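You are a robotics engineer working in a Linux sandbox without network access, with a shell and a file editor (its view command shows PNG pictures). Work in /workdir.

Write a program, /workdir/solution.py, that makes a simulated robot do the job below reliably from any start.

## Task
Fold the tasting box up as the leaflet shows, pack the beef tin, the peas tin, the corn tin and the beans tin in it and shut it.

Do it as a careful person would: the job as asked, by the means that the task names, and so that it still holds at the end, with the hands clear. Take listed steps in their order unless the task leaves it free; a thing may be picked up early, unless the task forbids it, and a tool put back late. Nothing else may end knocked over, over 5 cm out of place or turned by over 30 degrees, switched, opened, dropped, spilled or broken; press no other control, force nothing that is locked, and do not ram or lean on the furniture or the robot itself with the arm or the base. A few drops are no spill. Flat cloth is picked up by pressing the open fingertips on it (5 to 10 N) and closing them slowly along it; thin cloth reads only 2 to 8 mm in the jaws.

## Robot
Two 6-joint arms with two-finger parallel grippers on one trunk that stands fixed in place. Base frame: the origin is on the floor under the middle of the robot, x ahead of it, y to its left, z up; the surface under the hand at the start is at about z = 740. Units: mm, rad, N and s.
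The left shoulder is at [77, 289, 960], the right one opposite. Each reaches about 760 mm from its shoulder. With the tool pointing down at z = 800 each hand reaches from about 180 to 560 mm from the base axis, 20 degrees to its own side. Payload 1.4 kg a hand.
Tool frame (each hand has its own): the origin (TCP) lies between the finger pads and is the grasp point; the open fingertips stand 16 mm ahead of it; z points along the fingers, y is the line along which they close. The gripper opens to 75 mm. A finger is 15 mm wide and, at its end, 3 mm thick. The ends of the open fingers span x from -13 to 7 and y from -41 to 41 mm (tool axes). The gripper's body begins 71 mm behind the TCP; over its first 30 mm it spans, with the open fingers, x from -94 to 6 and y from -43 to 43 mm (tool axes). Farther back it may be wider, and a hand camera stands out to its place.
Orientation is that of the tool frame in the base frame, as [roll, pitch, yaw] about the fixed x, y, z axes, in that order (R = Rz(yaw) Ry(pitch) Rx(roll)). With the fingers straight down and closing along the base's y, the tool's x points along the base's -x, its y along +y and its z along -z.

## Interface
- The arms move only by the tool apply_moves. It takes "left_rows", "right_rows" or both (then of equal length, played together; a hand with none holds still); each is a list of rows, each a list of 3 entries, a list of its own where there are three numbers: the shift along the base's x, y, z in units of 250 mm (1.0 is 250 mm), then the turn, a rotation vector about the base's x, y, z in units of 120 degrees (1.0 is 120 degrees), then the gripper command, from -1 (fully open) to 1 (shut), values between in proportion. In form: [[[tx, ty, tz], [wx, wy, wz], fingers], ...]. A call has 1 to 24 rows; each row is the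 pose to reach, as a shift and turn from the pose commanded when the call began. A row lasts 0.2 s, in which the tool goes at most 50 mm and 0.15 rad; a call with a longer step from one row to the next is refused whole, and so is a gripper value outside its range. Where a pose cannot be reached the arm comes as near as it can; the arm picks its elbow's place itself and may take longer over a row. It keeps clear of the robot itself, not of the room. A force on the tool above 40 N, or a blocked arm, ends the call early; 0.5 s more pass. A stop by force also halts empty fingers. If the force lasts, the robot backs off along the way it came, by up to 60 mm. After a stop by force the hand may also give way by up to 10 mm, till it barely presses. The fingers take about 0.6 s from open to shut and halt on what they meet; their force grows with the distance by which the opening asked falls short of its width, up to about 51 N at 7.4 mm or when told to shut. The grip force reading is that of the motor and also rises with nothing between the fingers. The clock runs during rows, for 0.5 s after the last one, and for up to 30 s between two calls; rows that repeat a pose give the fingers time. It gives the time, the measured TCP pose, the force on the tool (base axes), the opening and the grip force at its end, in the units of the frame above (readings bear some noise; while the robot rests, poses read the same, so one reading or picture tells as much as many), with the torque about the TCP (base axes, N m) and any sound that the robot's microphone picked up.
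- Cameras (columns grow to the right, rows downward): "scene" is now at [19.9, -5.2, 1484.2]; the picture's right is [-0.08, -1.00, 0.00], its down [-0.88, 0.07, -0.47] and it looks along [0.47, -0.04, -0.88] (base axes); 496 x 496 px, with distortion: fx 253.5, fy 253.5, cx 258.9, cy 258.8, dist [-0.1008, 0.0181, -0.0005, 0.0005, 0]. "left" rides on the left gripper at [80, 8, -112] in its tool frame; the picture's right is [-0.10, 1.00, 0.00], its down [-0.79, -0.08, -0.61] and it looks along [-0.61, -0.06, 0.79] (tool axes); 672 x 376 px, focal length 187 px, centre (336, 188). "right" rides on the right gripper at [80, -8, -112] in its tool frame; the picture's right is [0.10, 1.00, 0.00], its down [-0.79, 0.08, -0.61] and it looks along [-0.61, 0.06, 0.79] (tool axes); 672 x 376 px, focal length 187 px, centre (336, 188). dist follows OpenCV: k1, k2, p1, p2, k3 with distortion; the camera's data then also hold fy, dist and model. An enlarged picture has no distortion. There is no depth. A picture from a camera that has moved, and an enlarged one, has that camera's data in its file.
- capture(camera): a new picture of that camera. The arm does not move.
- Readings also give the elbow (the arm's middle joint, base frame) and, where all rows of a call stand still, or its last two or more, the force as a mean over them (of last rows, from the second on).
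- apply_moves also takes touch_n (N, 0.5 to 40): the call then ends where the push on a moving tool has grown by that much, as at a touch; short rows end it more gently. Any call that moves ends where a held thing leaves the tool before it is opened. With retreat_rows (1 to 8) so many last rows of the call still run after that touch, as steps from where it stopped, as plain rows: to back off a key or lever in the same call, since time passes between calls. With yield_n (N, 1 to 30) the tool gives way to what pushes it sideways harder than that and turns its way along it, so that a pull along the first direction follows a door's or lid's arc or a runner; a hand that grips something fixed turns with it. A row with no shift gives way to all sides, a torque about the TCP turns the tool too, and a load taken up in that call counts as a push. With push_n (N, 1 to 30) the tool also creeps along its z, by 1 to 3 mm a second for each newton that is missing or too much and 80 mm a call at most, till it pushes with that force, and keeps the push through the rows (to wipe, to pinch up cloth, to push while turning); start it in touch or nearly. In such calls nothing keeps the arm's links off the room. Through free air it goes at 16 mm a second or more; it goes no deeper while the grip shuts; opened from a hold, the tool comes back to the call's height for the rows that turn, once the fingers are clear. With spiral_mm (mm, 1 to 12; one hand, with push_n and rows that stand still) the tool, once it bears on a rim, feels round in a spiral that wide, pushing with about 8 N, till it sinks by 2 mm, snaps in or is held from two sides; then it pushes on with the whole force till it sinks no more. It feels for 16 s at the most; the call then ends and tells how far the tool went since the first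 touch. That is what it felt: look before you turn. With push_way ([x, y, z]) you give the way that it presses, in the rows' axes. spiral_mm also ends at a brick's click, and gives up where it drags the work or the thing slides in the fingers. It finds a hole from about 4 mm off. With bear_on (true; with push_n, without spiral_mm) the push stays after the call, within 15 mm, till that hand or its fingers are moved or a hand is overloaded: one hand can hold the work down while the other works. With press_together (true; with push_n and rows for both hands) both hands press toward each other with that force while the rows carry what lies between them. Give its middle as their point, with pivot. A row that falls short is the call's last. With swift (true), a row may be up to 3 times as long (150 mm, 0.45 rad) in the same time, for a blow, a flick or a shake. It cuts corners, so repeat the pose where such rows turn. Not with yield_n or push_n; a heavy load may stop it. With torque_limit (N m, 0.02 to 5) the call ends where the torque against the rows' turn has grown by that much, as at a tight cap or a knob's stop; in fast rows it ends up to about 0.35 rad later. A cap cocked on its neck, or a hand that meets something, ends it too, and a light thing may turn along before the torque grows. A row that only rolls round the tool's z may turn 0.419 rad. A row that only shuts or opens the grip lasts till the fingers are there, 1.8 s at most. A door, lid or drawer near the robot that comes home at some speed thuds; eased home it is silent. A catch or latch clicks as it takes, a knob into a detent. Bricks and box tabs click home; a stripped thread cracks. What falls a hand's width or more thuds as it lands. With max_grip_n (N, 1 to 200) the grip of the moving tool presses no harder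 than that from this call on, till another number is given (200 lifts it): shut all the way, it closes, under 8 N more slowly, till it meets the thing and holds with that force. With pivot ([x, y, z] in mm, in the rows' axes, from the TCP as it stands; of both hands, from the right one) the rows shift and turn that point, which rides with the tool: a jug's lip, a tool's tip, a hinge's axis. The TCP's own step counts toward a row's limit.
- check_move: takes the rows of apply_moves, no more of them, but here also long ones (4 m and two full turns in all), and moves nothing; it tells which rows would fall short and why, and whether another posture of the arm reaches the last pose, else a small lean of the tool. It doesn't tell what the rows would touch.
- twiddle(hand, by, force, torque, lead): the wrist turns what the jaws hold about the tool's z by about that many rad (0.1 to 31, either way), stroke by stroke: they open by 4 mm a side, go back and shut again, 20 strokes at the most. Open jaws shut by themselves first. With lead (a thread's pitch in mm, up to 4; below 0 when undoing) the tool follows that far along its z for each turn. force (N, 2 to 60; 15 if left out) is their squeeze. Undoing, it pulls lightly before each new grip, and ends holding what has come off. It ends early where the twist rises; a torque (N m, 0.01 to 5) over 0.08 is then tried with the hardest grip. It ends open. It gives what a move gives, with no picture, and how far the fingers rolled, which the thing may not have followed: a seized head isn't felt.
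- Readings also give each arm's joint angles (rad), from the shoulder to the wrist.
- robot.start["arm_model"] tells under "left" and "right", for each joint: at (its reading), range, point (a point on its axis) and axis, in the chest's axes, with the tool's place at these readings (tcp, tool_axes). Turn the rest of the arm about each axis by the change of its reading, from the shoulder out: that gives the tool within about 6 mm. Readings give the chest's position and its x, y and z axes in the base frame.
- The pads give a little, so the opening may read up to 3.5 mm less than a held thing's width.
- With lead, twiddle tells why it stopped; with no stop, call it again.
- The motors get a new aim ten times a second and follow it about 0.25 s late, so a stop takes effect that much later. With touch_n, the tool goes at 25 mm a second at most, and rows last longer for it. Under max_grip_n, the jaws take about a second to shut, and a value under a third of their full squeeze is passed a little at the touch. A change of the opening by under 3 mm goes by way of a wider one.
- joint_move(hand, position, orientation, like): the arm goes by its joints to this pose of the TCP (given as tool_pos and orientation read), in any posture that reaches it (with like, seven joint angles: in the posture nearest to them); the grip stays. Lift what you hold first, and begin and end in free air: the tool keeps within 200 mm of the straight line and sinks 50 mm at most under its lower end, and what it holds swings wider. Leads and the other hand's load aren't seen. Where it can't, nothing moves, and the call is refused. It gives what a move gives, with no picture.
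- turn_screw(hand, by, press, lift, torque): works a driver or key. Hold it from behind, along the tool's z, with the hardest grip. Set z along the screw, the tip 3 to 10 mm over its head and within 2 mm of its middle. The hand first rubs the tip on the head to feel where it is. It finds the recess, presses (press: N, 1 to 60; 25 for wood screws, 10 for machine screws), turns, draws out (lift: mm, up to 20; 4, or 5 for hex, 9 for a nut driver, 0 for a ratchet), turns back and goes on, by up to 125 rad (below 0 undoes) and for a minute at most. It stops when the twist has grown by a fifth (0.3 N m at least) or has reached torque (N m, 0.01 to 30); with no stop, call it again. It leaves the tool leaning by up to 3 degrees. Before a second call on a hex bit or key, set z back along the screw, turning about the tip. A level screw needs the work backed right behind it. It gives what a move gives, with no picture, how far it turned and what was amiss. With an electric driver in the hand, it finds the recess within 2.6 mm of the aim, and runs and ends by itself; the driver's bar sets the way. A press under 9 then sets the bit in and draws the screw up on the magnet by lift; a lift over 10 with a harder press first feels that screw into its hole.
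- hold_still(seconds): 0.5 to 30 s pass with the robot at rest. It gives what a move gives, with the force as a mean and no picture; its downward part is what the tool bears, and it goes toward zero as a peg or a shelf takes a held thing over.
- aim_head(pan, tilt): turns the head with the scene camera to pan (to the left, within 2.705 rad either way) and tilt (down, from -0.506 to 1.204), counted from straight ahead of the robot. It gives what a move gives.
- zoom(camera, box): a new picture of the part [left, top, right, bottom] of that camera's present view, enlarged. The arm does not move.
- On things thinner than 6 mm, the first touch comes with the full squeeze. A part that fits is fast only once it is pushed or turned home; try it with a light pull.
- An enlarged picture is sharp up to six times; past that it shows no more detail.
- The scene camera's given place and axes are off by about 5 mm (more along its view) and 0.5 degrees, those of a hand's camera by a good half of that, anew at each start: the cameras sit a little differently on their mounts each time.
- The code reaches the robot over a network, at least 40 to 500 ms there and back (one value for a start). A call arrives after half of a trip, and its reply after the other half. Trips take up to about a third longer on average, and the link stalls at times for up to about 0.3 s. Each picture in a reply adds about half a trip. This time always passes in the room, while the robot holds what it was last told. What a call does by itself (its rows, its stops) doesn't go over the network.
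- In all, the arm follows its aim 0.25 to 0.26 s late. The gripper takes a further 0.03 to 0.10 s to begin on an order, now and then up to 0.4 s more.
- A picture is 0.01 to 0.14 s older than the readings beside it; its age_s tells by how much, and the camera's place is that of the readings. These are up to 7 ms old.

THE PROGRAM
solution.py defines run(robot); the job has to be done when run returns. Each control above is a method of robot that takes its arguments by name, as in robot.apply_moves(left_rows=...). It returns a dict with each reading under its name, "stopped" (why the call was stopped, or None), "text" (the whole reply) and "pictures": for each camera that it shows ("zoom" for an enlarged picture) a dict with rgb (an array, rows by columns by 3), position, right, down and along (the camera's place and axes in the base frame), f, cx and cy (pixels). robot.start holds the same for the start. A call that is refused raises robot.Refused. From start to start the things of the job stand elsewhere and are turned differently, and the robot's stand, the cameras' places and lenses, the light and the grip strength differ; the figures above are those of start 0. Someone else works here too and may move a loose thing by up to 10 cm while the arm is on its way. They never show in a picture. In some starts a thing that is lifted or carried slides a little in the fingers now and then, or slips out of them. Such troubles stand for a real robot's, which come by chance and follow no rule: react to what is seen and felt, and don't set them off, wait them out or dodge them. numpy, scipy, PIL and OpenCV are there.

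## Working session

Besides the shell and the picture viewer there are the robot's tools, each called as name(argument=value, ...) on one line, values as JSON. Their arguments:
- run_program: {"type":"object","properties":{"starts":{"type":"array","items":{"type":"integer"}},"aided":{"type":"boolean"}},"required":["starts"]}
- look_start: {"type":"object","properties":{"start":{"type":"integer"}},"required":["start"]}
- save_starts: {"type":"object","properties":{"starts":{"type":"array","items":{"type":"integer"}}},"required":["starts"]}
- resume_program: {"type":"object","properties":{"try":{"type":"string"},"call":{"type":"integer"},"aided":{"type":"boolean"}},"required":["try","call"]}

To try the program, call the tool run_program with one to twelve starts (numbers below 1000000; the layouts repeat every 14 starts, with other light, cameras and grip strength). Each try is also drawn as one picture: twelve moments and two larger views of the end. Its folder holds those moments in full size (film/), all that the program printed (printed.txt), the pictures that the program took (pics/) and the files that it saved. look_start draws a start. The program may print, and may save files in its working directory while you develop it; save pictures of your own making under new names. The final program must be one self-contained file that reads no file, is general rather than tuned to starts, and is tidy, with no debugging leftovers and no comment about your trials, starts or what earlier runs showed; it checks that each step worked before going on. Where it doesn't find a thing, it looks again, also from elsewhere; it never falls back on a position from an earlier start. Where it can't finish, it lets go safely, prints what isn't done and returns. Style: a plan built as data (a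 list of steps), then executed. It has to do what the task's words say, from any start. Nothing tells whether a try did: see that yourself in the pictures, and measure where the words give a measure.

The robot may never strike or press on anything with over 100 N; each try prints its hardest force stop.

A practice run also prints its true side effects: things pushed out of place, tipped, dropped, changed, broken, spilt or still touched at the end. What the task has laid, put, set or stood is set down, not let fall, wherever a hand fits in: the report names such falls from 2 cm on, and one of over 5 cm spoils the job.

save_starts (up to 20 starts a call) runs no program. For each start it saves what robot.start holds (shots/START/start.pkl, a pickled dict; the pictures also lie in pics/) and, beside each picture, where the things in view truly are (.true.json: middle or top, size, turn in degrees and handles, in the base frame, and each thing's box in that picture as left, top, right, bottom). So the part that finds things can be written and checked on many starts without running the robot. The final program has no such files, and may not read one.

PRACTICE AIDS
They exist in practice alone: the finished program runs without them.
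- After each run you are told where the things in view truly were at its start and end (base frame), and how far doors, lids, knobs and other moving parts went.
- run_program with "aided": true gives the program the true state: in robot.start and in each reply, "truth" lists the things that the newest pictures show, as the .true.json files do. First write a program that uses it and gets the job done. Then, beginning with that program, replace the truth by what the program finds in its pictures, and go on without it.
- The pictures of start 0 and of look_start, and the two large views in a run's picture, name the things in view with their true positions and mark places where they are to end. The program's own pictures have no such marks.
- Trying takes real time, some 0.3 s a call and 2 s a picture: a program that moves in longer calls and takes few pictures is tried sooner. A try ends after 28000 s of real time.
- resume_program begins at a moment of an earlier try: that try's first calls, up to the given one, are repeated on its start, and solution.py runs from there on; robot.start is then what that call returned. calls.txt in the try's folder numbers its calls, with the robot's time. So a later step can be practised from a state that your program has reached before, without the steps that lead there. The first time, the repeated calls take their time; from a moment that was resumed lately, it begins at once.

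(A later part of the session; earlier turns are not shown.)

```bash
cd /workdir && ls && cat lib2.py
```

```text
__pycache__
an1.py
an2.py
an3.py
an4.py
an5.py
an6.py
an7.py
an8.py
cal10.py
cal_016_start10.pkl
cal_016_start5.pkl
chk.py
e1.py
e10.py
e11.py
e12.py
e13.py
e14.py
e2.py
e3.py
e4.py
e5.py
e6.py
e7.py
e8.py
e9.py
geo.py
kin.py
last.sh
lib.py
lib2.py
mk.sh
mkcal.py
model.py
mont.py
outl.py
pics
plot.py
rect.py
runs
shots
solution.py
st.py
st2.py
st3.py
start0
t1.py
t2.py
t3.py
t4.py
top.py
import numpy as np, cv2, time, pickle
from PIL import Image
from scipy.spatial.transform import Rotation as Ro
np.set_printoptions(precision=1, suppress=True, linewidth=200)
LOG=open("log.txt","w")
def log(*a): print(*a,file=LOG,flush=True)
HANDS=("left","right")
def unit(v): v=np.array(v,float); return v/np.linalg.norm(v)
def frame(z,x):
    z=unit(z); x=np.array(x,float); x=unit(x-z*(x@z)); return np.array([x,np.cross(z,x),z]).T
def rot(axis,deg): return Ro.from_rotvec(unit(axis)*np.radians(deg)).as_matrix()
def rv(R): return Ro.from_matrix(R).as_rotvec()
def proj(p,X):
    d=np.asarray(X,float)-p['position']; z=d@p['along']; x=(d@p['right'])/z; y=(d@p['down'])/z
    if 'dist' in p:
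        k1,k2,p1,p2,k3=p['dist']; r=x*x+y*y; s=1+k1*r+k2*r*r+k3*r**3
        x,y=x*s+2*p1*x*y+p2*(r+2*x*x), y*s+p1*(r+2*y*y)+2*p2*x*y
    return np.stack([p['cx']+p['f']*x, p['cy']+p.get('fy',p['f'])*y],-1)
JOINTS=[0,1,3,4,5,6]
def spin(a,t):
    K=np.array([[0,-a[2],a[1]],[a[2],0,-a[0]],[-a[1],a[0],0]]); return np.eye(3)+np.sin(t)*K+(1-np.cos(t))*K@K
class Arm:
    def __init__(s,m,chest=(0,0,960.)):
        s.at=np.array(m["at"])[JOINTS]; s.range=np.array(m["range"])[JOINTS]
        s.pt=np.array(m["point"])[JOINTS]+chest; s.ax=np.array([unit(a) for a in np.array(m["axis"])[JOINTS]])
        s.tcp=np.array(m["tcp"])+chest; s.R=Ro.from_matrix(np.array(m["tool_axes"]).T).as_matrix()
    def chain(s,q):
        R=np.eye(3); t=np.zeros(3); P=[]; A=[]
        for i in range(6):
            P.append(R@s.pt[i]+t); A.append(R@s.ax[i]); D=spin(A[-1],q[i]-s.at[i]); t=P[-1]+D@(t-P[-1]); R=D@R
        return R@s.tcp+t,R@s.R,np.array(P),np.array(A)
    def fk(s,q): return s.chain(q)[:2]
    def jac(s,q,at=None):
        p,R,P,A=s.chain(q); return np.vstack([np.cross(A,(p if at is None else at)-P).T,A.T])
    def ik(s,p,R,q=None,n=40,margin=0.0):
        q=np.array([0.4,0.8,1.4,0.9,1.57,0.4] if q is None else q,float); w=np.array([1,1,1,200,200,200.])
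        for _ in range(n):
            p0,R0,P,A=s.chain(q); e=np.r_[p-p0,rv(R@R0.T)]*w
            if np.linalg.norm(e)<0.02: break
            J=np.vstack([np.cross(A,p0-P).T,A.T])*w[:,None]
            d=np.linalg.solve(J.T@J+30*np.eye(6),J.T@e); d*=min(1,0.4/np.abs(d).max())
            q=np.clip(q+d,s.range[:,0]+margin,s.range[:,1]-margin)
        return q,np.linalg.norm(e)

SIDE={"left":-1,"right":1}; OTHER={"left":"right","right":"left"}
def way(h,tip,z,x,op=0,f=None):
    """box-frame way point given for the right hand, mirrored for the left; f: direction in which the finger lies whose inner face is at tip"""
    m=np.array([SIDE[h],1,1.]); R=frame(m*z,m*x); p=m*tip
    if f is not None: p=p-R[:,1]*np.sign(R[:,1]@(m*f))*op/2
    return p,R,op
class Bot:
    def __init__(s,robot):
        s.robot=robot; s.r=robot.start; s.scene=None
        s.arm={h:Arm(CAL['model'][h]) for h in HANDS}; s.off={h:np.array(CAL[h]) for h in HANDS}
        s.truth={}; s.note(s.r); s.n=0; s.O=np.zeros(3); s.B=np.eye(3); s.rec=[]
        s.cmd={}; s.aim={}; s.op={h:min(75,s.r[h+"_opening"]) for h in HANDS}
        for h in HANDS: s.sync(h)
    def sync(s,h): s.cmd[h]=s.read(h); s.aim[h]=s.true(h)
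    def note(s,r):
        if "time" in r and "left_tool_pos" in r: s.r=r
        for t in r.get("truth",[]) or []: s.truth[t["name"].replace("tasting box ","")]=t
        s.seen=[t["name"].replace("tasting box ","") for t in r.get("truth",[]) or []]
        return r
    def boxframe(s):
        b=s.truth["tasting box"]; s.O=np.array([b["centre"][0],b["centre"][1],740.]); s.B=rot([0,0,1],b["yaw"])
    def W(s,*a): return s.O+s.B@np.array(a,float).ravel()
    def loc(s,p): return s.B.T@(p-s.O)
    def q(s,h): return np.array(s.r[h+"_joint angles"])[JOINTS]
    def read(s,h): return np.array(s.r[h+"_tool_pos"],float), Ro.from_euler('xyz',s.r[h+"_orientation"]).as_matrix()
    def true(s,h):
        """true tip and axes, base frame"""
        p,R=s.read(h); q=s.q(h); p0,R0=s.arm[h].fk(q); p1,R1=s.arm[h].fk(q+s.off[h]); R=R1@R0.T@R
        return p+p1-p0+16*R[:,2],R
    def toread(s,h,tip,R,q):
        p=tip-16*R[:,2]; q,err=s.arm[h].ik(p,R,q); p0,R0=s.arm[h].fk(q); p1,R1=s.arm[h].fk(q-s.off[h])
        return p+p1-p0,R1@R0.T@R,q,err
    def angles(s):
        ab=lambda n:''.join(w[0] for w in n.split()).upper() if n not in("lid",) else "LID"
        b=s.truth.get("tasting box")
        return " ".join("%s=%.0f"%(ab(n),t["now"]) for n,t in sorted(s.truth.items()) if "now" in t and n in s.seen and abs(t["now"])>0.6 and (not s.only or ab(n) in s.only))+(" box%s y%.0f t%s"%(s.loc(np.array(b["centre"])).round().astype(int),b["yaw"],b["tilt"]) if b else "")
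    only=None; verbose=False; strict=True
    def show(s,tag,hands=()):
        o="[%d] %s:"%(s.n,tag); I=lambda a:str(np.round(a).astype(int).tolist()).replace(" ","")
        for h in ([hands] if isinstance(hands,str) else hands):
            p,R=s.true(h); o+=" %s p%s e%s F%s o%.0f"%(h[0],I(s.loc(p)),I(s.B.T@(p-s.aim[h][0])),I(s.B.T@np.array(s.r[h+"_force"])),s.r[h+"_opening"])
        log(o,"|",s.angles(),("STOP "+str(s.r["stopped"])[8:70]) if s.r.get("stopped") else "", s.r.get("sound","") )
    def call(s,name,**kw):
        s.n+=1
        return s.note(getattr(s.robot,name)(**kw))
    def solve(s,h,w):
        return min((s.arm[h].ik(w[0]-16*w[1][:,2],w[1],[.6,.7,1.6,.6,1.57,q6],n=50) for q6 in(-1.2,1.2)),key=lambda t:t[1])[0]
    def path(s,h,a,c):
        w=rv(c[1]@a[1].T)
        if np.linalg.norm(w)<1: return (lambda t:Ro.from_rotvec(w*t).as_matrix()@a[1]),np.linalg.norm(w)
        q0,q1=s.solve(h,a),s.solve(h,c); Rs=[s.arm[h].fk(q0+(q1-q0)*t)[1] for t in np.linspace(0,1,13)]; Rs[0]=a[1]; Rs[-1]=c[1]
        from scipy.spatial.transform import Slerp
        f=Slerp(np.linspace(0,1,13),Ro.from_matrix(Rs))
        return (lambda t:f(min(t,1)).as_matrix()),12*max(np.linalg.norm(rv(B@A.T)) for A,B in zip(Rs,Rs[1:]))
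    def go(s,h=None,w=None,step=40,turn=0.13,rest=0,base=False,ways=None,**kw):
        ways=ways or {h:w}
        ways={h:[(t[0],t[1],t[2]) if base else (s.W(t[0]),s.B@t[1],t[2]) for t in (w if isinstance(w,list) else [w])] for h,w in ways.items()}
        n=max(len(w) for w in ways.values()); cur={h:(*s.aim[h],s.op[h]) for h in ways}; rows={h:[] for h in ways}
        for i in range(n):
            nxt={h:w[min(i,len(w)-1)] for h,w in ways.items()}
            paths={h:s.path(h,cur[h],nxt[h]) for h in ways}
            m=max(max(np.linalg.norm(nxt[h][0]-cur[h][0])/step,paths[h][1]/turn) for h in ways)
            m=max(1,int(np.ceil(m-1e-6)))
            for h in ways:
                (p0,R0,g0),(p1,R1,g1)=cur[h],nxt[h]
                for k in range(1,m+1): rows[h].append((p0+(p1-p0)*k/m,paths[h][0](k/m),g0+(g1-g0)*k/m))
            cur=nxt
        rd={}
        for h in ways:
            rows[h]+=[rows[h][-1]]*rest; q=s.q(h); rd[h]=[]; worst=0
            for p,R,g in rows[h]:
                p1,R1,q,err=s.toread(h,p,R,q); rd[h].append((p1,R1,g)); worst=max(worst,err)
                if np.minimum(q-s.arm[h].range[:,0],s.arm[h].range[:,1]-q).min()<.05: worst=max(worst,2.5)
            if worst>2: log("   ik",h,"%.0f"%worst,q)
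            assert worst<60
        a=0; total=len(rd[h])
        while a<total:
            args={h+"_rows":[[((p-s.cmd[h][0])/250).tolist(),(rv(R@s.cmd[h][1].T)/np.radians(120)).tolist(),float(np.clip(1-g/37.5,-1,1))] for p,R,g in rd[h][a:a+24]] for h in ways}
            r=s.call("apply_moves",**args,**kw)
            for h in ways:
                s.cmd[h]=rd[h][a:a+24][-1][:2]; s.aim[h]=rows[h][a:a+24][-1][:2]; s.op[h]=rows[h][a:a+24][-1][2]
            if s.verbose or max(np.linalg.norm(s.true(h)[0]-s.aim[h][0]) for h in ways)>75: s.show("LOST",list(ways)); raise SystemExit
            if r["stopped"]:
                for h in ways: s.sync(h)
                if "held thing left" in r["stopped"]:
                    log("   left:",r["stopped"][:300]); k=a+int(r["stopped"].split("row ")[1].split()[0])-1
                    return s.go(ways={h:rows[h][k:] for h in ways},step=step*1.3,turn=turn,base=True,**kw)
                s.show("stopped",list(ways))
                if s.strict: s.snap("stop",half=90); raise SystemExit
                return r
            a+=24
        return r
    def check(s,h,ws,base=True):
        rows=[]; q=s.q(h)
        for p,R,g in ws:
            if not base: p,R=s.W(p),s.B@R
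            p,R,q,err=s.toread(h,p,R,q); rows.append([((p-s.cmd[h][0])/250).tolist(),(rv(R@s.cmd[h][1].T)/np.radians(120)).tolist(),float(np.clip(1-g/37.5,-1,1))])
        return s.call("check_move",**{h+"_rows":rows})
    def here(s,h,d=(0,0,0),op=None): return s.loc(s.aim[h][0])+np.array(d)*[SIDE[h],1,1],s.B.T@s.aim[h][1],s.op[h] if op is None else op
    def resync(s,h):
        p,R=s.cmd[h]
        try: s.call("joint_move",hand=h,position=p.tolist(),orientation=Ro.from_matrix(R).as_euler('xyz').tolist())
        except s.robot.Refused as e: log("   resync refused",str(e)[:80]); a=s.aim[h]; s.sync(h); s.go(h,(*a,s.op[h]),base=True,rest=1)
    def hold(s,h,u,v,z=(-.5,0,-1),x=(0,-1,0),n=20,op=0):
        s.go(h,[way(h,(u,v,90),z,x,op),way(h,(u,v,6),z,x,op)],rest=1)
        s.go(h,s.here(h),rest=2,push_n=n,push_way=[0,0,-1],bear_on=True); s.sync(h)
    def unhold(s,h):
        s.go(h,s.here(h,(0,0,100))); s.resync(h)
    def look(s):
        s.scene=s.call("capture",camera="scene")["pictures"]["scene"]; s.boxframe()
    def snap(s,name,at=(0,0,0),half=50,cam="scene"):
        if cam=="scene":
            if s.scene is None: s.look()
            u,v=proj(s.scene,s.W(at)); r=s.call("zoom",camera="scene",box=[int(u-half),int(v-half),int(u+half),int(v+half)]); p=r["pictures"]["zoom"]
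        else: p=s.call("capture",camera=cam)["pictures"][cam]
        Image.fromarray((255*(p["rgb"]/255.)**0.7).astype(np.uint8)).save("s%03d_%s.png"%(s.n,name)); return p
    def park(s,hands=HANDS):
        s.go(ways={h:(np.array([330,-SIDE[h]*230,900.]),frame([0,SIDE[h]*.3,-1],[-1,0,0]),s.op[h]) for h in hands},base=True)
```

```bash
cd /workdir && cat st2.py st3.py e14.py && cat mk.sh last.sh
```

```text
tn=lambda a:np.tan(np.radians(a)); sn=lambda a:np.sin(np.radians(a)); cs=lambda a:np.cos(np.radians(a))
def D(a): return np.array([-sn(a),cs(a),0])   # 0=+v, 90=-u
def back(w,d): return (w[0]-d*w[1][:,2],w[1],w[2])
def Z(tu,tv=0): return (-tn(tu),tn(tv),-1)
def err(b,h): return (b.B.T@(b.true(h)[0]-b.aim[h][0]))*[SIDE[h],1,1]
def tip(b,h): return b.loc(b.true(h)[0])*[SIDE[h],1,1]
def side_up(b,h):
    g=OTHER[h]; name=h+" side"; b.hold(g,30,-15,z=Z(22)); b.boxframe(); depth=64
    T=lambda r,w:way(h,(133.5+r,0,w),Z(21),(0,-1,0),75,(1,0,0))
    b.go(h,[T(12,90),T(10,10)])
    for k in range(6):
        b.go(h,[T(9,8),T(9,-2)],step=8)
        b.go(h,T(-depth,-2),step=6,push_n=4,push_way=[0,0,-1])
        for w in (8,15,21,27,33):
            b.go(h,T(-depth,w+2),step=3); b.show("lift %d"%w,h)
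            if err(b,h)[0]<18: break
        if b.truth[name]["now"]>25: break
        b.go(h,T(10,35)); b.resync(h); b.show("off")
    else: raise SystemExit
    b.go(h,[T(-20,44),T(0,50),T(6,80)]); b.resync(h); b.show("off")
    C=lambda u,w,t=37:way(h,(u,0,w),Z(t),(0,-1,0))
    b.go(h,C(160,80),rest=2); b.go(h,C(150,14)); b.boxframe()
    b.go(h,[C(115,16),C(100,27),C(80,35),C(58,30,25),C(50,22,20)],step=15,rest=1)
    for k in range(9):
        p=tip(b,h); a=np.degrees(np.arctan2(p[2]-1.5,p[0]-86.5))
        if a>153: break
        b.go(h,C(49-k*.6,19-2*k,20),step=4)
    b.show("press %.0f"%a,h)
    b.go(h,[C(60,36),C(80,50),C(120,80)]); b.show("off")
    b.unhold(g); b.park(); b.look()
def ears_in(b,h):
    g=OTHER[h]; b.hold(g,25,-15,z=Z(22)); b.boxframe()
    def E(sv,phi,r=42,w=22): return np.array([87-r*sn(phi),sv*(70.7+r*cs(phi)),w])
    F=lambda phi,tu,r=42:way(h,E(-1,phi,r),Z(tu,np.interp(phi,[10,70],[0,22])),D(305))
    b.go(h,[back(F(-50,30,46),90),F(-50,30,46)]); b.show("f0",h)
    b.go(h,[F(f,t) for f,t in((-20,30),(10,30),(40,26))],step=15); b.show("f40",h)
    b.go(h,[F(f,t) for f,t in((65,22),(90,18),(115,12),(132,8))],step=15,rest=1); b.show("f",h)
    b.go(h,[F(f,15) for f in(105,75,45)]); b.go(h,b.here(h,(35,0,80))); b.show("off")
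    K=lambda phi,tu,op=65,r=42:way(h,E(1,phi,r),Z(tu),D(175),op,(-1,0,0))
    b.go(h,[back(K(-55,28,20,44),90),K(-55,28,20,44)]); b.show("b0",h)
    b.go(h,[K(-20,28,20),K(10,26,30),K(40,18,50)],step=15); b.show("b40",h)
    N=lambda v,op:way(h,(88.5,v,20),Z(0),D(180),op,(1,0,0))
    b.go(h,[K(65,8),K(90,0,60),K(115,0,50),N(42,30)],step=15); b.show("b130",h)
    b.go(h,[N(38,18),N(36,7)],step=15,rest=3); b.show("b",h)
    b.go(h,b.here(h,op=50),rest=2); b.show("open",h); b.go(h,b.here(h,(0,0,70))); b.show("off")
    b.unhold(g); b.park(); b.look()
def front_lift(b):
    h="right"; g="left"; b.hold(g,35,-15,z=Z(22)); b.boxframe(); depth=44; b.only=["FW","WT","IW"]
    T=lambda r,w,t=18:way(h,(15,-171.5-r,w),Z(0,t),(1,0,0),75,(0,-1,0))
    b.go(h,[T(10,90),T(9,10)])
    for k in range(6):
        b.go(h,[T(8,8),T(8,-2)],step=8)
        b.go(h,T(-depth,-2),step=6,push_n=4,push_way=[0,0,-1])
        for w in (8,14,20,26,32,38,44,50):
            b.go(h,T(-depth-1.5*(97.5-np.sqrt(97.5**2-w*w)),w),step=3)
            if err(b,h)[1]>-12: break
        b.show("lift %d"%w,h); ok=err(b,h)[1]<-12
        b.go(h,[T(-10,50),T(4,45)]); b.resync(h); b.show("off",h); b.boxframe()
        if ok: break
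    P=lambda th,r,lean,op=75,t=18:way(h,(15,-74-r*cs(th),1.5+r*sn(th)),Z(lean,t),(1,0,0),op,(0,-1,0))
    b.only=["FW","WT","IW","LS","RS","LFE","RFE"]
    b.go(h,[T(8,8),T(8,-2)],step=8); b.go(h,T(-20,-2),step=6,push_n=4,push_way=[0,0,-1]); b.show("in",h)
    for th,r,lean,op in ((12,77,0,75),(25,77,0,75),(40,77,5,65),(55,77,10,55),(70,77,15,45),(85,76,20,35),(100,74,25,30),(112,72,25,30)):
        b.go(h,P(th,r,lean,op),step=8); b.show("th%d"%th,h)
    assert b.truth["front wall"]["now"]>60
    b.go(h,[P(90,76,25,30),P(65,76,25,40),P(45,80,25,50),P(40,115,25,60),P(55,150,25,60)]); b.show("off",h)
def roll(b):
    h="right"; b.boxframe(); b.only=["FW","WT","IW","LS","RS","LFE","RFE"]
    I=lambda v,w,t,op=0,lean=25:way(h,(20,v,w),Z(lean,t),(1,0,0),op,(0,1,0))
    A=lambda th,r:I(-74-r*cs(th),1.5+r*sn(th),15)
    b.go(h,[I(-155,120,15),A(38,90),A(45,76)]); b.show("at",h)
    for th in (70,90,105): b.go(h,[A(th-10,76),A(th,76)],step=10); b.show("th%d"%th,h)
    for ph in (60,80,100,115,130,145,160,175):
        v=-69+34*sn(ph); w=48+34*cs(ph)
        r=b.go(h,I(v,w,15 if ph<110 else 8,v+(80 if ph<110 else 76)),step=8,rest=1); b.show("ph%d"%ph,h)
        if r["stopped"]: break
        if ph==100: b.snap("a",cam="left"); b.snap("b",cam="right")
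    b.snap("c",cam="left"); b.snap("d",cam="right")
def settle(b,h,w,n=2,tol=1.5,**kw):
    """go to w and correct what the readings say is left"""
    b.go(h,w,rest=1,**kw); p=np.array(w[0],float)
    for k in range(n):
        e=(b.true(h)[0] if kw.get("base") else b.loc(b.true(h)[0]))-w[0]
        if np.abs(e).max()<tol: break
        p=p-e*.8; b.go(h,(p,w[1],w[2]),rest=1,**kw)
    return p-w[0]
def shift(w,d,op=None): return (w[0]+d,w[1],w[2] if op is None else op)
def pull(b,x,y):
    h="right"; b.boxframe(); G=lambda w,op:way(h,(0,-71,w),Z(0,5),(1,0,0),op)
    b.go(h,[G(90,40),G(25,40)],rest=1); b.go(h,G(25,0),rest=4)
    b.O=np.array([x,y,740.]); b.B=rot([0,0,1],-90); b.go(h,G(25,0),step=15,rest=2); b.go(h,G(25,35),rest=3); b.go(h,G(100,35)); b.park(); b.look()
def pack(b,h,name,u,v):
    t=b.truth[name]; c=np.array([*t["centre"][:2],740.]); best=None
    for a in (0,180):
        x=rot([0,0,1],t["yaw"]+a)@[1,0,0]; w=(c+[0,0,10],frame([0,0,-1],x),75); q=b.solve(h,w)
        if best is None or abs(q[5])<best[0]: 
            if b.arm[h].ik(w[0]-16*w[1][:,2],w[1],q)[1]<1: best=abs(q[5]),w
    w=best[1]; b.go(h,shift(w,[0,0,90]),base=True); d=settle(b,h,shift(w,[0,0,25]),base=True)
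    b.go(h,shift(w,d),base=True,step=10,rest=1); f0=b.r[h+"_force"][2]; b.go(h,shift(w,d,0),base=True,rest=4); b.show("grasp",h)
    b.go(h,shift(w,d+[0,0,70],0),base=True,rest=3); log("  dF",b.r[h+"_force"][2]-f0)
    P=lambda w_,op=0:way(h,(u,v,w_),Z(0),(1,0,0),op)
    b.go(h,P(80)); d=settle(b,h,P(66)); b.go(h,shift(P(12),d),step=12,rest=1); b.show("set",h)
    b.go(h,shift(P(12,58),d),rest=3); b.go(h,shift(P(90,58),d)); b.park([h]); b.look(); log("  ",name,b.loc(np.array(b.truth[name]["centre"])),b.truth[name]["yaw"])
def wing_up(b,h,v=190,tv=12,deep=-2):
    g=OTHER[h]; name=h+" lid wing"; b.hold(g,25,v,z=Z(22,tv+3)); b.boxframe(); depth=64; b.only=[h[0].upper()+"LW","LID","BW"]
    T=lambda r,w:way(h,(120+r,v,w),Z(21,tv),(0,-1,0),75,(1,0,0))
    b.go(h,[T(12,90),T(10,10)])
    for k in range(6):
        b.go(h,[T(9,8),T(9,-2)],step=8)
        b.go(h,T(-depth,-2),step=6,push_n=4,push_way=[0,0,-1])
        for w in (7,12,17,22,27):
            b.go(h,T(-depth,w+2),step=3)
            if err(b,h)[0]<18: break
        b.show("lift %d"%w,h)
        if b.truth[name]["now"]>25: break
        b.go(h,T(10,35)); b.resync(h); b.show("off")
    else: raise SystemExit
    b.go(h,[T(-20,36),T(0,42),T(6,70)]); b.resync(h); b.show("off")
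    C=lambda u,w,t=37:way(h,(u,v,w),Z(t,tv),(0,-1,0))
    b.go(h,C(146,70),rest=2); b.go(h,C(136,11)); b.boxframe()
    b.go(h,[C(106,12),C(94,22),C(77,28),C(59,24,25),C(52,15,20)],step=15,rest=1); b.show("over",h)
    for w in (8,2,-4): b.go(h,C(52,w,20),step=4); b.show("press",h)
    b.go(h,[C(55,18,20),C(60,30),C(78,42),C(110,70)]); b.show("off")
    b.unhold(g); b.park(); b.look()
def drag(b,h,a,c,top=760):
    sh=np.array([77,-SIDE[h]*289.]); 
    def pose(p,z,az):
        d=np.array(p)-sh; r=np.linalg.norm(d); d=np.r_[d/r,0]; t=np.interp(r,[130,230,410,600],[-25,0,0,35])
        return np.r_[p,z],frame(d*tn(t)-[0,0,1],rot([0,0,1],az*SIDE[h])@-d),0
    for az in (0,45,90,-45,-90):
        ws=[pose(a,top+60,az),pose(a,top,az),pose(c,top,az)]; r=b.check(h,ws); log(az,r["text"][:110])
        if h+" hand would fall short" not in r: break
    b.go(h,[ws[0],pose(a,top+8,az)],base=True,rest=1)
    b.go(h,pose(a,top+8,az),base=True,rest=2,push_n=5,push_way=[0,0,-1]); b.show("on",h)
    b.go(h,pose(c,top+8,az),base=True,step=10,rest=2,push_n=5,push_way=[0,0,-1]); b.show("dragged",h)
    b.go(h,pose(c,top+90,az),base=True); b.resync(h); b.park([h]); b.look()
def flap_over(b,h,name,hinge,L,v,tv,goal,holdv):
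    g=OTHER[h]; b.hold(g,28,holdv,z=Z(22,tv)); b.boxframe(); depth=64; op=38
    T=lambda u,w,op=op:way(h,(u,v,w),Z(21,tv),(0,-1,0),op,(1,0,0)); e=hinge+L
    b.go(h,[T(e+12,90),T(e+10,10)])
    for k in range(6):
        b.go(h,[T(e+9,8),T(e+9,-2)],step=8)
        b.go(h,T(e-depth,-2),step=6,push_n=4,push_way=[0,0,-1])
        for w in np.linspace(.2,.72,5)*L:
            b.go(h,T(e-depth,w+1),step=3)
            if err(b,h)[0]<18: break
        b.show("lift %d"%w,h)
        if err(b,h)[0]>=18: break
        b.go(h,T(e+10,35)); b.resync(h); b.show("off")
    else: raise SystemExit
    r=.68*L
    for a in (90,120,145): b.go(h,T(hinge+r*cs(a)-20*sn(a),1.5+r*sn(a)+4*cs(a),op-(a-90)/3),step=8); b.show("a%d"%a,h)
    for k in range(12):
        p,R=b.true(h); p=b.loc(p-R[:,1]*np.sign(R[2,1])*b.r[h+"_opening"]/2)*[SIDE[h],1,1]; a=np.degrees(np.arctan2(p[2]-1.5,p[0]-hinge))%360
        if a>goal: break
        b.go(h,T(hinge-r-5,1.5+r*sn(145)-6-2.5*k,20),step=4)
    b.show("press %.0f"%a,h)
    b.go(h,[T(hinge+(r+3)*cs(a),(r+3)*sn(a),20) for a in(140,115,90,70)]+[T(hinge+25,80,20)]); b.show("off")
    b.unhold(g); b.park(); b.look()
def lidpt(bw,la,s,d=0):
    th=bw+la; return 74+47*cs(bw)+s*cs(th)-d*sn(th), 1.5+47*sn(bw)+s*sn(th)+d*cs(th)
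def tilted(t,lean=0): return np.array([-sn(lean),cs(lean)*sn(t),-cs(lean)*cs(t)])
def lid_up(b):
    h="right"; g="left"; b.only=["BW","LID","RLW","LLW","LF","RBE","LBE"]
    b.go(g,[way(g,(38,-27,90),Z(25),(0,-1,0)),way(g,(38,-27,28),Z(25),(0,-1,0))],rest=1); b.go(g,b.here(g),rest=2,push_n=18,push_way=[0,0,-1],bear_on=True); b.sync(g); b.boxframe()
    G=lambda bw,t,op,d=17:way(h,(82,*lidpt(bw,0,94,d)),tilted(t),(0,-1,0),op)
    b.go(h,[back(G(0,20,30),70)]); d=settle(b,h,back(G(0,20,30),30)); b.go(h,shift(G(0,20,30),d),rest=1); b.go(h,shift(G(0,20,0),d),rest=4); b.show("wing",h)
    for bw,t in((30,25),(60,35),(80,42),(98,45)): b.go(h,[G(bw-10,t,0),G(bw,t,0)],step=15); b.show("bw%d"%bw,h)
    b.go(h,[G(80,42,0),G(65,35,0)],step=15); b.go(h,G(65,35,30),rest=3); b.go(h,back(G(65,35,30),70)); b.show("off",h); b.unhold(g); b.park(); b.look(); b.show("rest")
def tuck(b,th=48):
    h="right"; b.only=["BW","LID","RLW","LLW","LF","RBE","LBE"]
    P=lambda bw,s,t,op,d=0,f=(0,1,0):way(h,(30,*lidpt(bw,0,s,d)),tilted(t),(1,0,0),op,f)
    b.go(h,[back(P(th,178,22,75,-22),70),P(th,178,22,75,-22)],rest=1); b.show("at",h)
    b.go(h,[P(th,168,22,75,-8),P(60,162,20,65),P(75,155,18,50),P(90,150,16,36)],step=15); b.show("up",h)
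    b.go(h,P(90,138,16,36),rest=1); b.go(h,P(90,138,16,0),rest=4); b.show("grasp",h)
    for bw,t in((80,40),(68,62),(55,78)): b.go(h,P(bw,137,t,0),step=12); b.show("t%d"%t,h)
    b.go(h,P(55,137,78,40,f=None),rest=3); b.show("open",h); b.go(h,back(b.here(h),60)); b.go(h,b.here(h,(40,0,40))); b.park(); b.look(); b.show("rest")
def run(robot):
    b=Bot(robot); b.n=308; b.look(); b.only=["RLW"]
    flap_over(b,"right","right lid wing",82,38,190,12,173,190)
    lid_up(b); b.snap("box",(0,80,50),half=60); tuck(b); b.snap("box",(0,80,50),half=60)
#!/bin/bash
cd /workdir; cat cal10.py lib2.py "$@" > solution.py; python3 -m py_compile solution.py
#!/bin/bash
# last.sh [cols size] : log of the newest run + montage of its snaps
cd /workdir; d=$(ls -d runs/* | sort -V | tail -1); echo $d; cat $d/log.txt 2>/dev/null
ls $d/s[0-9]*.png >/dev/null 2>&1 && python3 mont.py ${1:-3} ${2:-0} $d/s[0-9]*.png
exit 0
```

```bash
cd /workdir && cat runs/044*/log.txt | cut -c1-170; ls runs/044*; tail -n 90 runs/044*/calls.txt | cut -c1-100 | head -50; cat model.py chk.py
```

```text
[319] lift 27: r p[65,186,31] e[27,-4,-5] F[5,1,1] o38 | RLW=75 box[-1  0  2] y-88 t0  
[320] a90: r p[65,186,31] e[20,-4,-3] F[3,7,0] o38 | RLW=77 box[-1  0  2] y-88 t0  
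[321] a120: r p[59,185,29] e[20,-5,2] F[8,-3,3] o29 | RLW=101 box[-1  0  2] y-88 t0  
[322] a145: r p[50,185,23] e[10,-5,7] F[4,0,4] o24 | RLW=134 box[-1  0  2] y-88 t0  
[331] press 173: r p[45,185,8] e[3,-5,14] F[4,0,13] o20 | RLW=172 box[0 0 1] y-88 t0  
[332] off: | RLW=97 box[0 0 2] y-88 t0  
[344] wing: r p[82,215,18] e[0,-4,7] F[3,-7,0] o3 | LBE=90 RLW=90 box[0 0 1] y-88 t0  
[345] bw30: r p[83,184,85] e[1,-4,-2] F[-3,6,-5] o3 | LBE=90 LID=-2 RBE=88 RLW=90 box[ 1 -1  2] y-88 t0  
[346] bw60: r p[86,124,130] e[4,-6,-3] F[-2,4,-8] o3 | BW=59 LBE=90 LID=-4 RBE=88 RLW=89 box[ 4 -3  3] y-90 t1  
[347] bw80: r p[89,78,144] e[7,-4,1] F[-1,5,-6] o2 | BW=74 LBE=90 LID=-4 RBE=89 RLW=86 box[ 8 -8  6] y-93 t3  
[348] bw98: r p[93,41,147] e[11,3,8] F[1,9,-4] o2 | BW=81 LBE=90 RBE=89 RLW=84 box[ 11 -15   7] y-97 t4  
[351] off: r p[77,79,198] e[-5,1,5] F[0,-1,-1] o30 | BW=27 LBE=90 LID=-1 RBE=89 RLW=90 box[ 3 -2  1] y-89 t0  
[355] rest: | BW=27 LBE=90 LLW=16 RBE=89 RLW=90 box[0 0 1] y-89 t0  
[357] at: r p[30,200,147] e[0,-6,7] F[0,-1,2] o75 | BW=27 LBE=90 LLW=16 LID=-1 RBE=89 RLW=90 box[0 0 1] y-89 t0  
[358] up: r p[32,55,198] e[2,-1,4] F[-4,2,1] o36 | BW=27 LBE=90 LID=-1 RBE=89 RLW=90 box[0 0 1] y-89 t0  
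[360] grasp: r p[31,72,193] e[1,-2,7] F[-1,0,2] o0 | BW=27 LBE=90 LLW=16 LID=-1 RBE=89 RLW=90 box[0 0 1] y-89 t0  
[361] t40: r p[34,97,181] e[4,-9,-1] F[-3,2,0] o0 | BW=27 LBE=90 LLW=16 LID=-1 RBE=89 RLW=90 box[0 0 1] y-89 t0  
[362] t62: r p[32,136,172] e[2,-7,0] F[0,0,1] o0 | BW=27 LBE=90 LLW=16 LID=-1 RBE=89 RLW=90 box[0 0 1] y-89 t0  
[363] t78: r p[30,175,150] e[0,-4,-2] F[2,-2,1] o0 | BW=27 LBE=90 LLW=16 LID=-1 RBE=89 RLW=90 box[0 0 1] y-89 t0  
[364] open: r p[29,177,156] e[-1,-2,4] F[1,-1,2] o40 | BW=27 LBE=90 LLW=16 LID=-1 RBE=89 RLW=90 box[0 0 1] y-89 t0  
[368] rest: | BW=27 LBE=90 LLW=16 RBE=89 RLW=90 box[0 0 1] y-89 t0  
calls.txt
film
film.png
log.txt
pics
printed.txt
s356_box.png
s369_box.png
solution.py
280 411.7 s apply_moves
281 414.9 s apply_moves
282 416.3 s apply_moves
283 417.3 s apply_moves
284 418.3 s apply_moves
285 419.3 s apply_moves
286 420.2 s apply_moves
287 421.2 s apply_moves
288 422.0 s joint_move
289 423.8 s apply_moves
290 427.0 s apply_moves
291 428.4 s apply_moves
292 429.4 s apply_moves
293 430.4 s apply_moves
294 431.4 s apply_moves
295 432.3 s apply_moves
296 433.7 s apply_moves
297 434.5 s joint_move
298 436.1 s apply_moves
299 437.1 s apply_moves
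300 439.9 s apply_moves
301 440.9 s apply_moves
302 441.9 s apply_moves
303 442.9 s apply_moves
304 444.9 s apply_moves
305 446.1 s apply_moves
306 446.9 s joint_move
307 449.1 s apply_moves
308 449.2 s capture
309 449.3 s capture
310 452.2 s apply_moves
311 453.4 s apply_moves
312 456.0 s apply_moves
313 457.2 s apply_moves
314 460.4 s apply_moves
315 461.8 s apply_moves
316 462.8 s apply_moves
317 463.8 s apply_moves
318 464.7 s apply_moves
319 465.7 s apply_moves
320 466.5 s apply_moves
321 467.6 s apply_moves
322 468.7 s apply_moves
323 469.5 s apply_moves
324 470.3 s apply_moves
325 471.1 s apply_moves
326 472.0 s apply_moves
327 472.8 s apply_moves
328 473.6 s apply_moves
329 474.4 s apply_moves
def mirror(half): return half+[(-u,v) for u,v in half[::-1]]
PANELS={ # name: parent, point on crease, direction away from the crease, outline
 "floor":(None,(0,0),(0,1),mirror([(86.5,-74),(86.5,74)])),
 "front wall":("floor",(0,-74),(0,-1),mirror([(87,-121),(87,-74)])),
 "wall top":("front wall",(0,-121),(0,-1),mirror([(83,-127.6),(83,-121)])),
 "inner wall":("wall top",(0,-127.6),(0,-1),mirror([(30,-171.5),(32,-174.5),(62,-174.5),(64,-171.5),(80,-171.5),(83,-127.6)])),
 "back wall":("floor",(0,74),(0,1),mirror([(86,74),(86,121)])),
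 "lid":("back wall",(0,121),(0,1),mirror([(82,121),(82,257)])),
 "tuck flap":("lid",(0,257),(0,1),mirror([(76,257),(65,296)])),
}
for h_,s_ in (("right",1),("left",-1)):
    for n_,par_,pt_,d_,o_ in (("side","floor",(86.5,0),(1,0),[(86.5,-71),(133.5,-71),(133.5,71),(86.5,71)]),
        ("front ear",h_+" side",(110,-70.7),(0,-1),[(89,-129.5),(121,-129.5),(131.5,-110),(131.5,-70.7),(89,-70.7)]),
        ("back ear",h_+" side",(110,70.7),(0,1),[(89,70.7),(131.5,70.7),(131.5,104.5),(121,124),(89,124)]),
        ("lid wing","lid",(82,190),(1,0),[(82,126),(89,126),(97,130),(105,139),(113,152),(120,167),(120,236),(82,250)])):
        PANELS[h_+" "+n_]=(par_,(s_*pt_[0],pt_[1]),(s_*d_[0],d_[1]),[(s_*u,v) for u,v in o_][::s_])
def folded(ang):
    """name -> (R,t): flat (u,v,w) -> box frame"""
    T={"floor":(np.eye(3),np.zeros(3))}
    for n,(par,pt,d,_) in PANELS.items():
        if par is None: continue
        R=spin(np.array([d[1],-d[0],0.]),np.radians(ang.get(n,0))); c=np.array([*pt,1.5]); R0,t0=T[par]
        T[n]=(R0@R,R0@(c-R@c)+t0)
    return T
import sys
exec(open('cal10.py').read()); exec(open('lib2.py').read().replace('open("log.txt","w")','sys.stdout')); exec(open('model.py').read())
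from PIL import ImageDraw
ARM={h:Arm(CAL['model'][h]) for h in HANDS}
def hand(op):
    P={}
    zs=np.r_[np.arange(16,-30,-2.),np.arange(-30,-72,-4.)]
    for sg in(1,-1):
        L=[]
        for z in zs:
            x0=np.interp(-z,[-16,-8,65],[-6,-13,-94]); t=np.interp(-z,[-16,13,26,71],[3,6,12,19])
            for x in np.linspace(x0,7,max(3,int((7-x0)/4))): L+=[(x,sg*op/2,z),(x,sg*(op/2+t),z)]
        P['f%+d'%sg]=np.array(L)
    g=lambda a,b,n:np.linspace(a,b,n)
    P['body']=np.array([(x,y,z) for x in g(-94,6,14) for y in g(-45,45,13) for z in(-71,-86,-101)]+[(-44+32*np.cos(a),32*np.sin(a),z) for a in g(0,6,12) for z in g(-101,-200,8)])
    P['cam']=np.array([(x,y,z) for x in g(65,102,4) for y in g(-22,22,4) for z in g(-105,-148,4)]+[(x,0,-145) for x in g(-10,65,8)])
    return P
def dist(X,name,T):
    R,t=T[name]; L=(X-t)@R; poly=np.array(PANELS[name][3],np.float32); a=poly; b=np.roll(poly,-1,0); d=b-a
    s=np.clip(((L[:,None,:2]-a)*d).sum(2)/(d*d).sum(1),0,1); e=np.linalg.norm(L[:,None,:2]-a-s[...,None]*d,axis=2).min(1)
    y=L[:,None,1]; x=L[:,None,0]; ins=(((a[:,1]>y)!=(b[:,1]>y))&(x<a[:,0]+(y-a[:,1])*d[:,0]/np.where(d[:,1]==0,1e-9,d[:,1]))).sum(1)%2==1
    return np.hypot(np.where(ins,0,e),np.maximum(np.abs(L[:,2]-1.5)-1.5,0))
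AB=lambda n:''.join(w[0] for w in n.split()).upper() if n not in("lid","floor") else n.upper()
FULL={AB(n):n for n in PANELS}
def A(**k): return {FULL[a]:v for a,v in k.items()}
def ikq(h,w,O=(410,0),yaw=0):
    B=rot([0,0,1],yaw-90); R=B@w[1]; p=np.array([*O,740.])+B@w[0]-16*R[:,2]
    best=None
    for q6 in(0,1.5,-1.5):
        q,e=ARM[h].ik(p,R,[.6,.7,1.6,.6,1.57,q6],n=60)
        if best is None or e<best[1]-.1: best=q,e
        if e<.1: break
    q,e=best; m=np.degrees(np.minimum(q-ARM[h].range[:,0],ARM[h].range[:,1]-q)); return q,e,m
def check(h,w,ang,tag='',lim=7,**k):
    T=folded(ang); o=''
    for part,P in hand(w[2]).items():
        X=w[0]+(P-[0,0,16])@w[1].T
        if X[:,2].min()<(lim+10 if part[0]!='f' else 0): o+=' %s-table %.0f'%(part,X[:,2].min())
        for n in PANELS:
            d=dist(X,n,T)
            if d.min()<lim:
                up=16-P[d<d.min()+.3,2]; o+=' %s-%s %.0f@%.0f'%(part,AB(n),d.min(),up.min())+('-%.0f'%up.max() if up.max()>up.min()+2 else '')
    q,e,m=ikq(h,w,**k); print(tag,np.round(w[0]).astype(int),'IK%s j%d:%.0f'%(' FAIL%.0f'%e if e>.5 else '',m.argmin()+1,m.min()),o)
def draw(items,out='pics/m.png',S=1.6,size=480,c=(0,0,50)):
    """items: list of (ang,[ways],view) view: 'u','v','w' or vector"""
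    ims=[]
    for ang,ws,view in items:
        V={'u':np.array([[0,1,0],[0,0,-1]]),'v':np.array([[1,0,0],[0,0,-1]]),'w':np.array([[1,0,0],[0,-1,0]]),'i':np.array([[.8,.6,0],[.3,-.4,-.87]])}[view]
        im=Image.new('RGB',(size,size),'white'); d=ImageDraw.Draw(im); f=lambda X:(np.array(X)-c)@V.T*S+size/2
        for w in ws:
            for part,P in hand(w[2]).items():
                for u,v in f(w[0]+(P-[0,0,16])@w[1].T): d.point((u,v),fill={'b':'gray','c':'green'}.get(part[0],'blue'))
                if part[0]=='f': d.polygon([tuple(x) for x in cv2.convexHull(f(w[0]+(P-[0,0,16])@w[1].T).astype(np.float32))[:,0]],outline='blue')
        T=folded(ang)
        for n,(_,_,_,o) in PANELS.items():
            X=np.c_[o,np.full(len(o),1.5)]@T[n][0].T+T[n][1]; d.polygon([tuple(x) for x in f(X)],outline='brown')
        ims.append(np.array(im))
    Image.fromarray(np.hstack(ims)).save(out)
def D(a): return np.array([-np.sin(np.radians(a)),np.cos(np.radians(a)),0])
```

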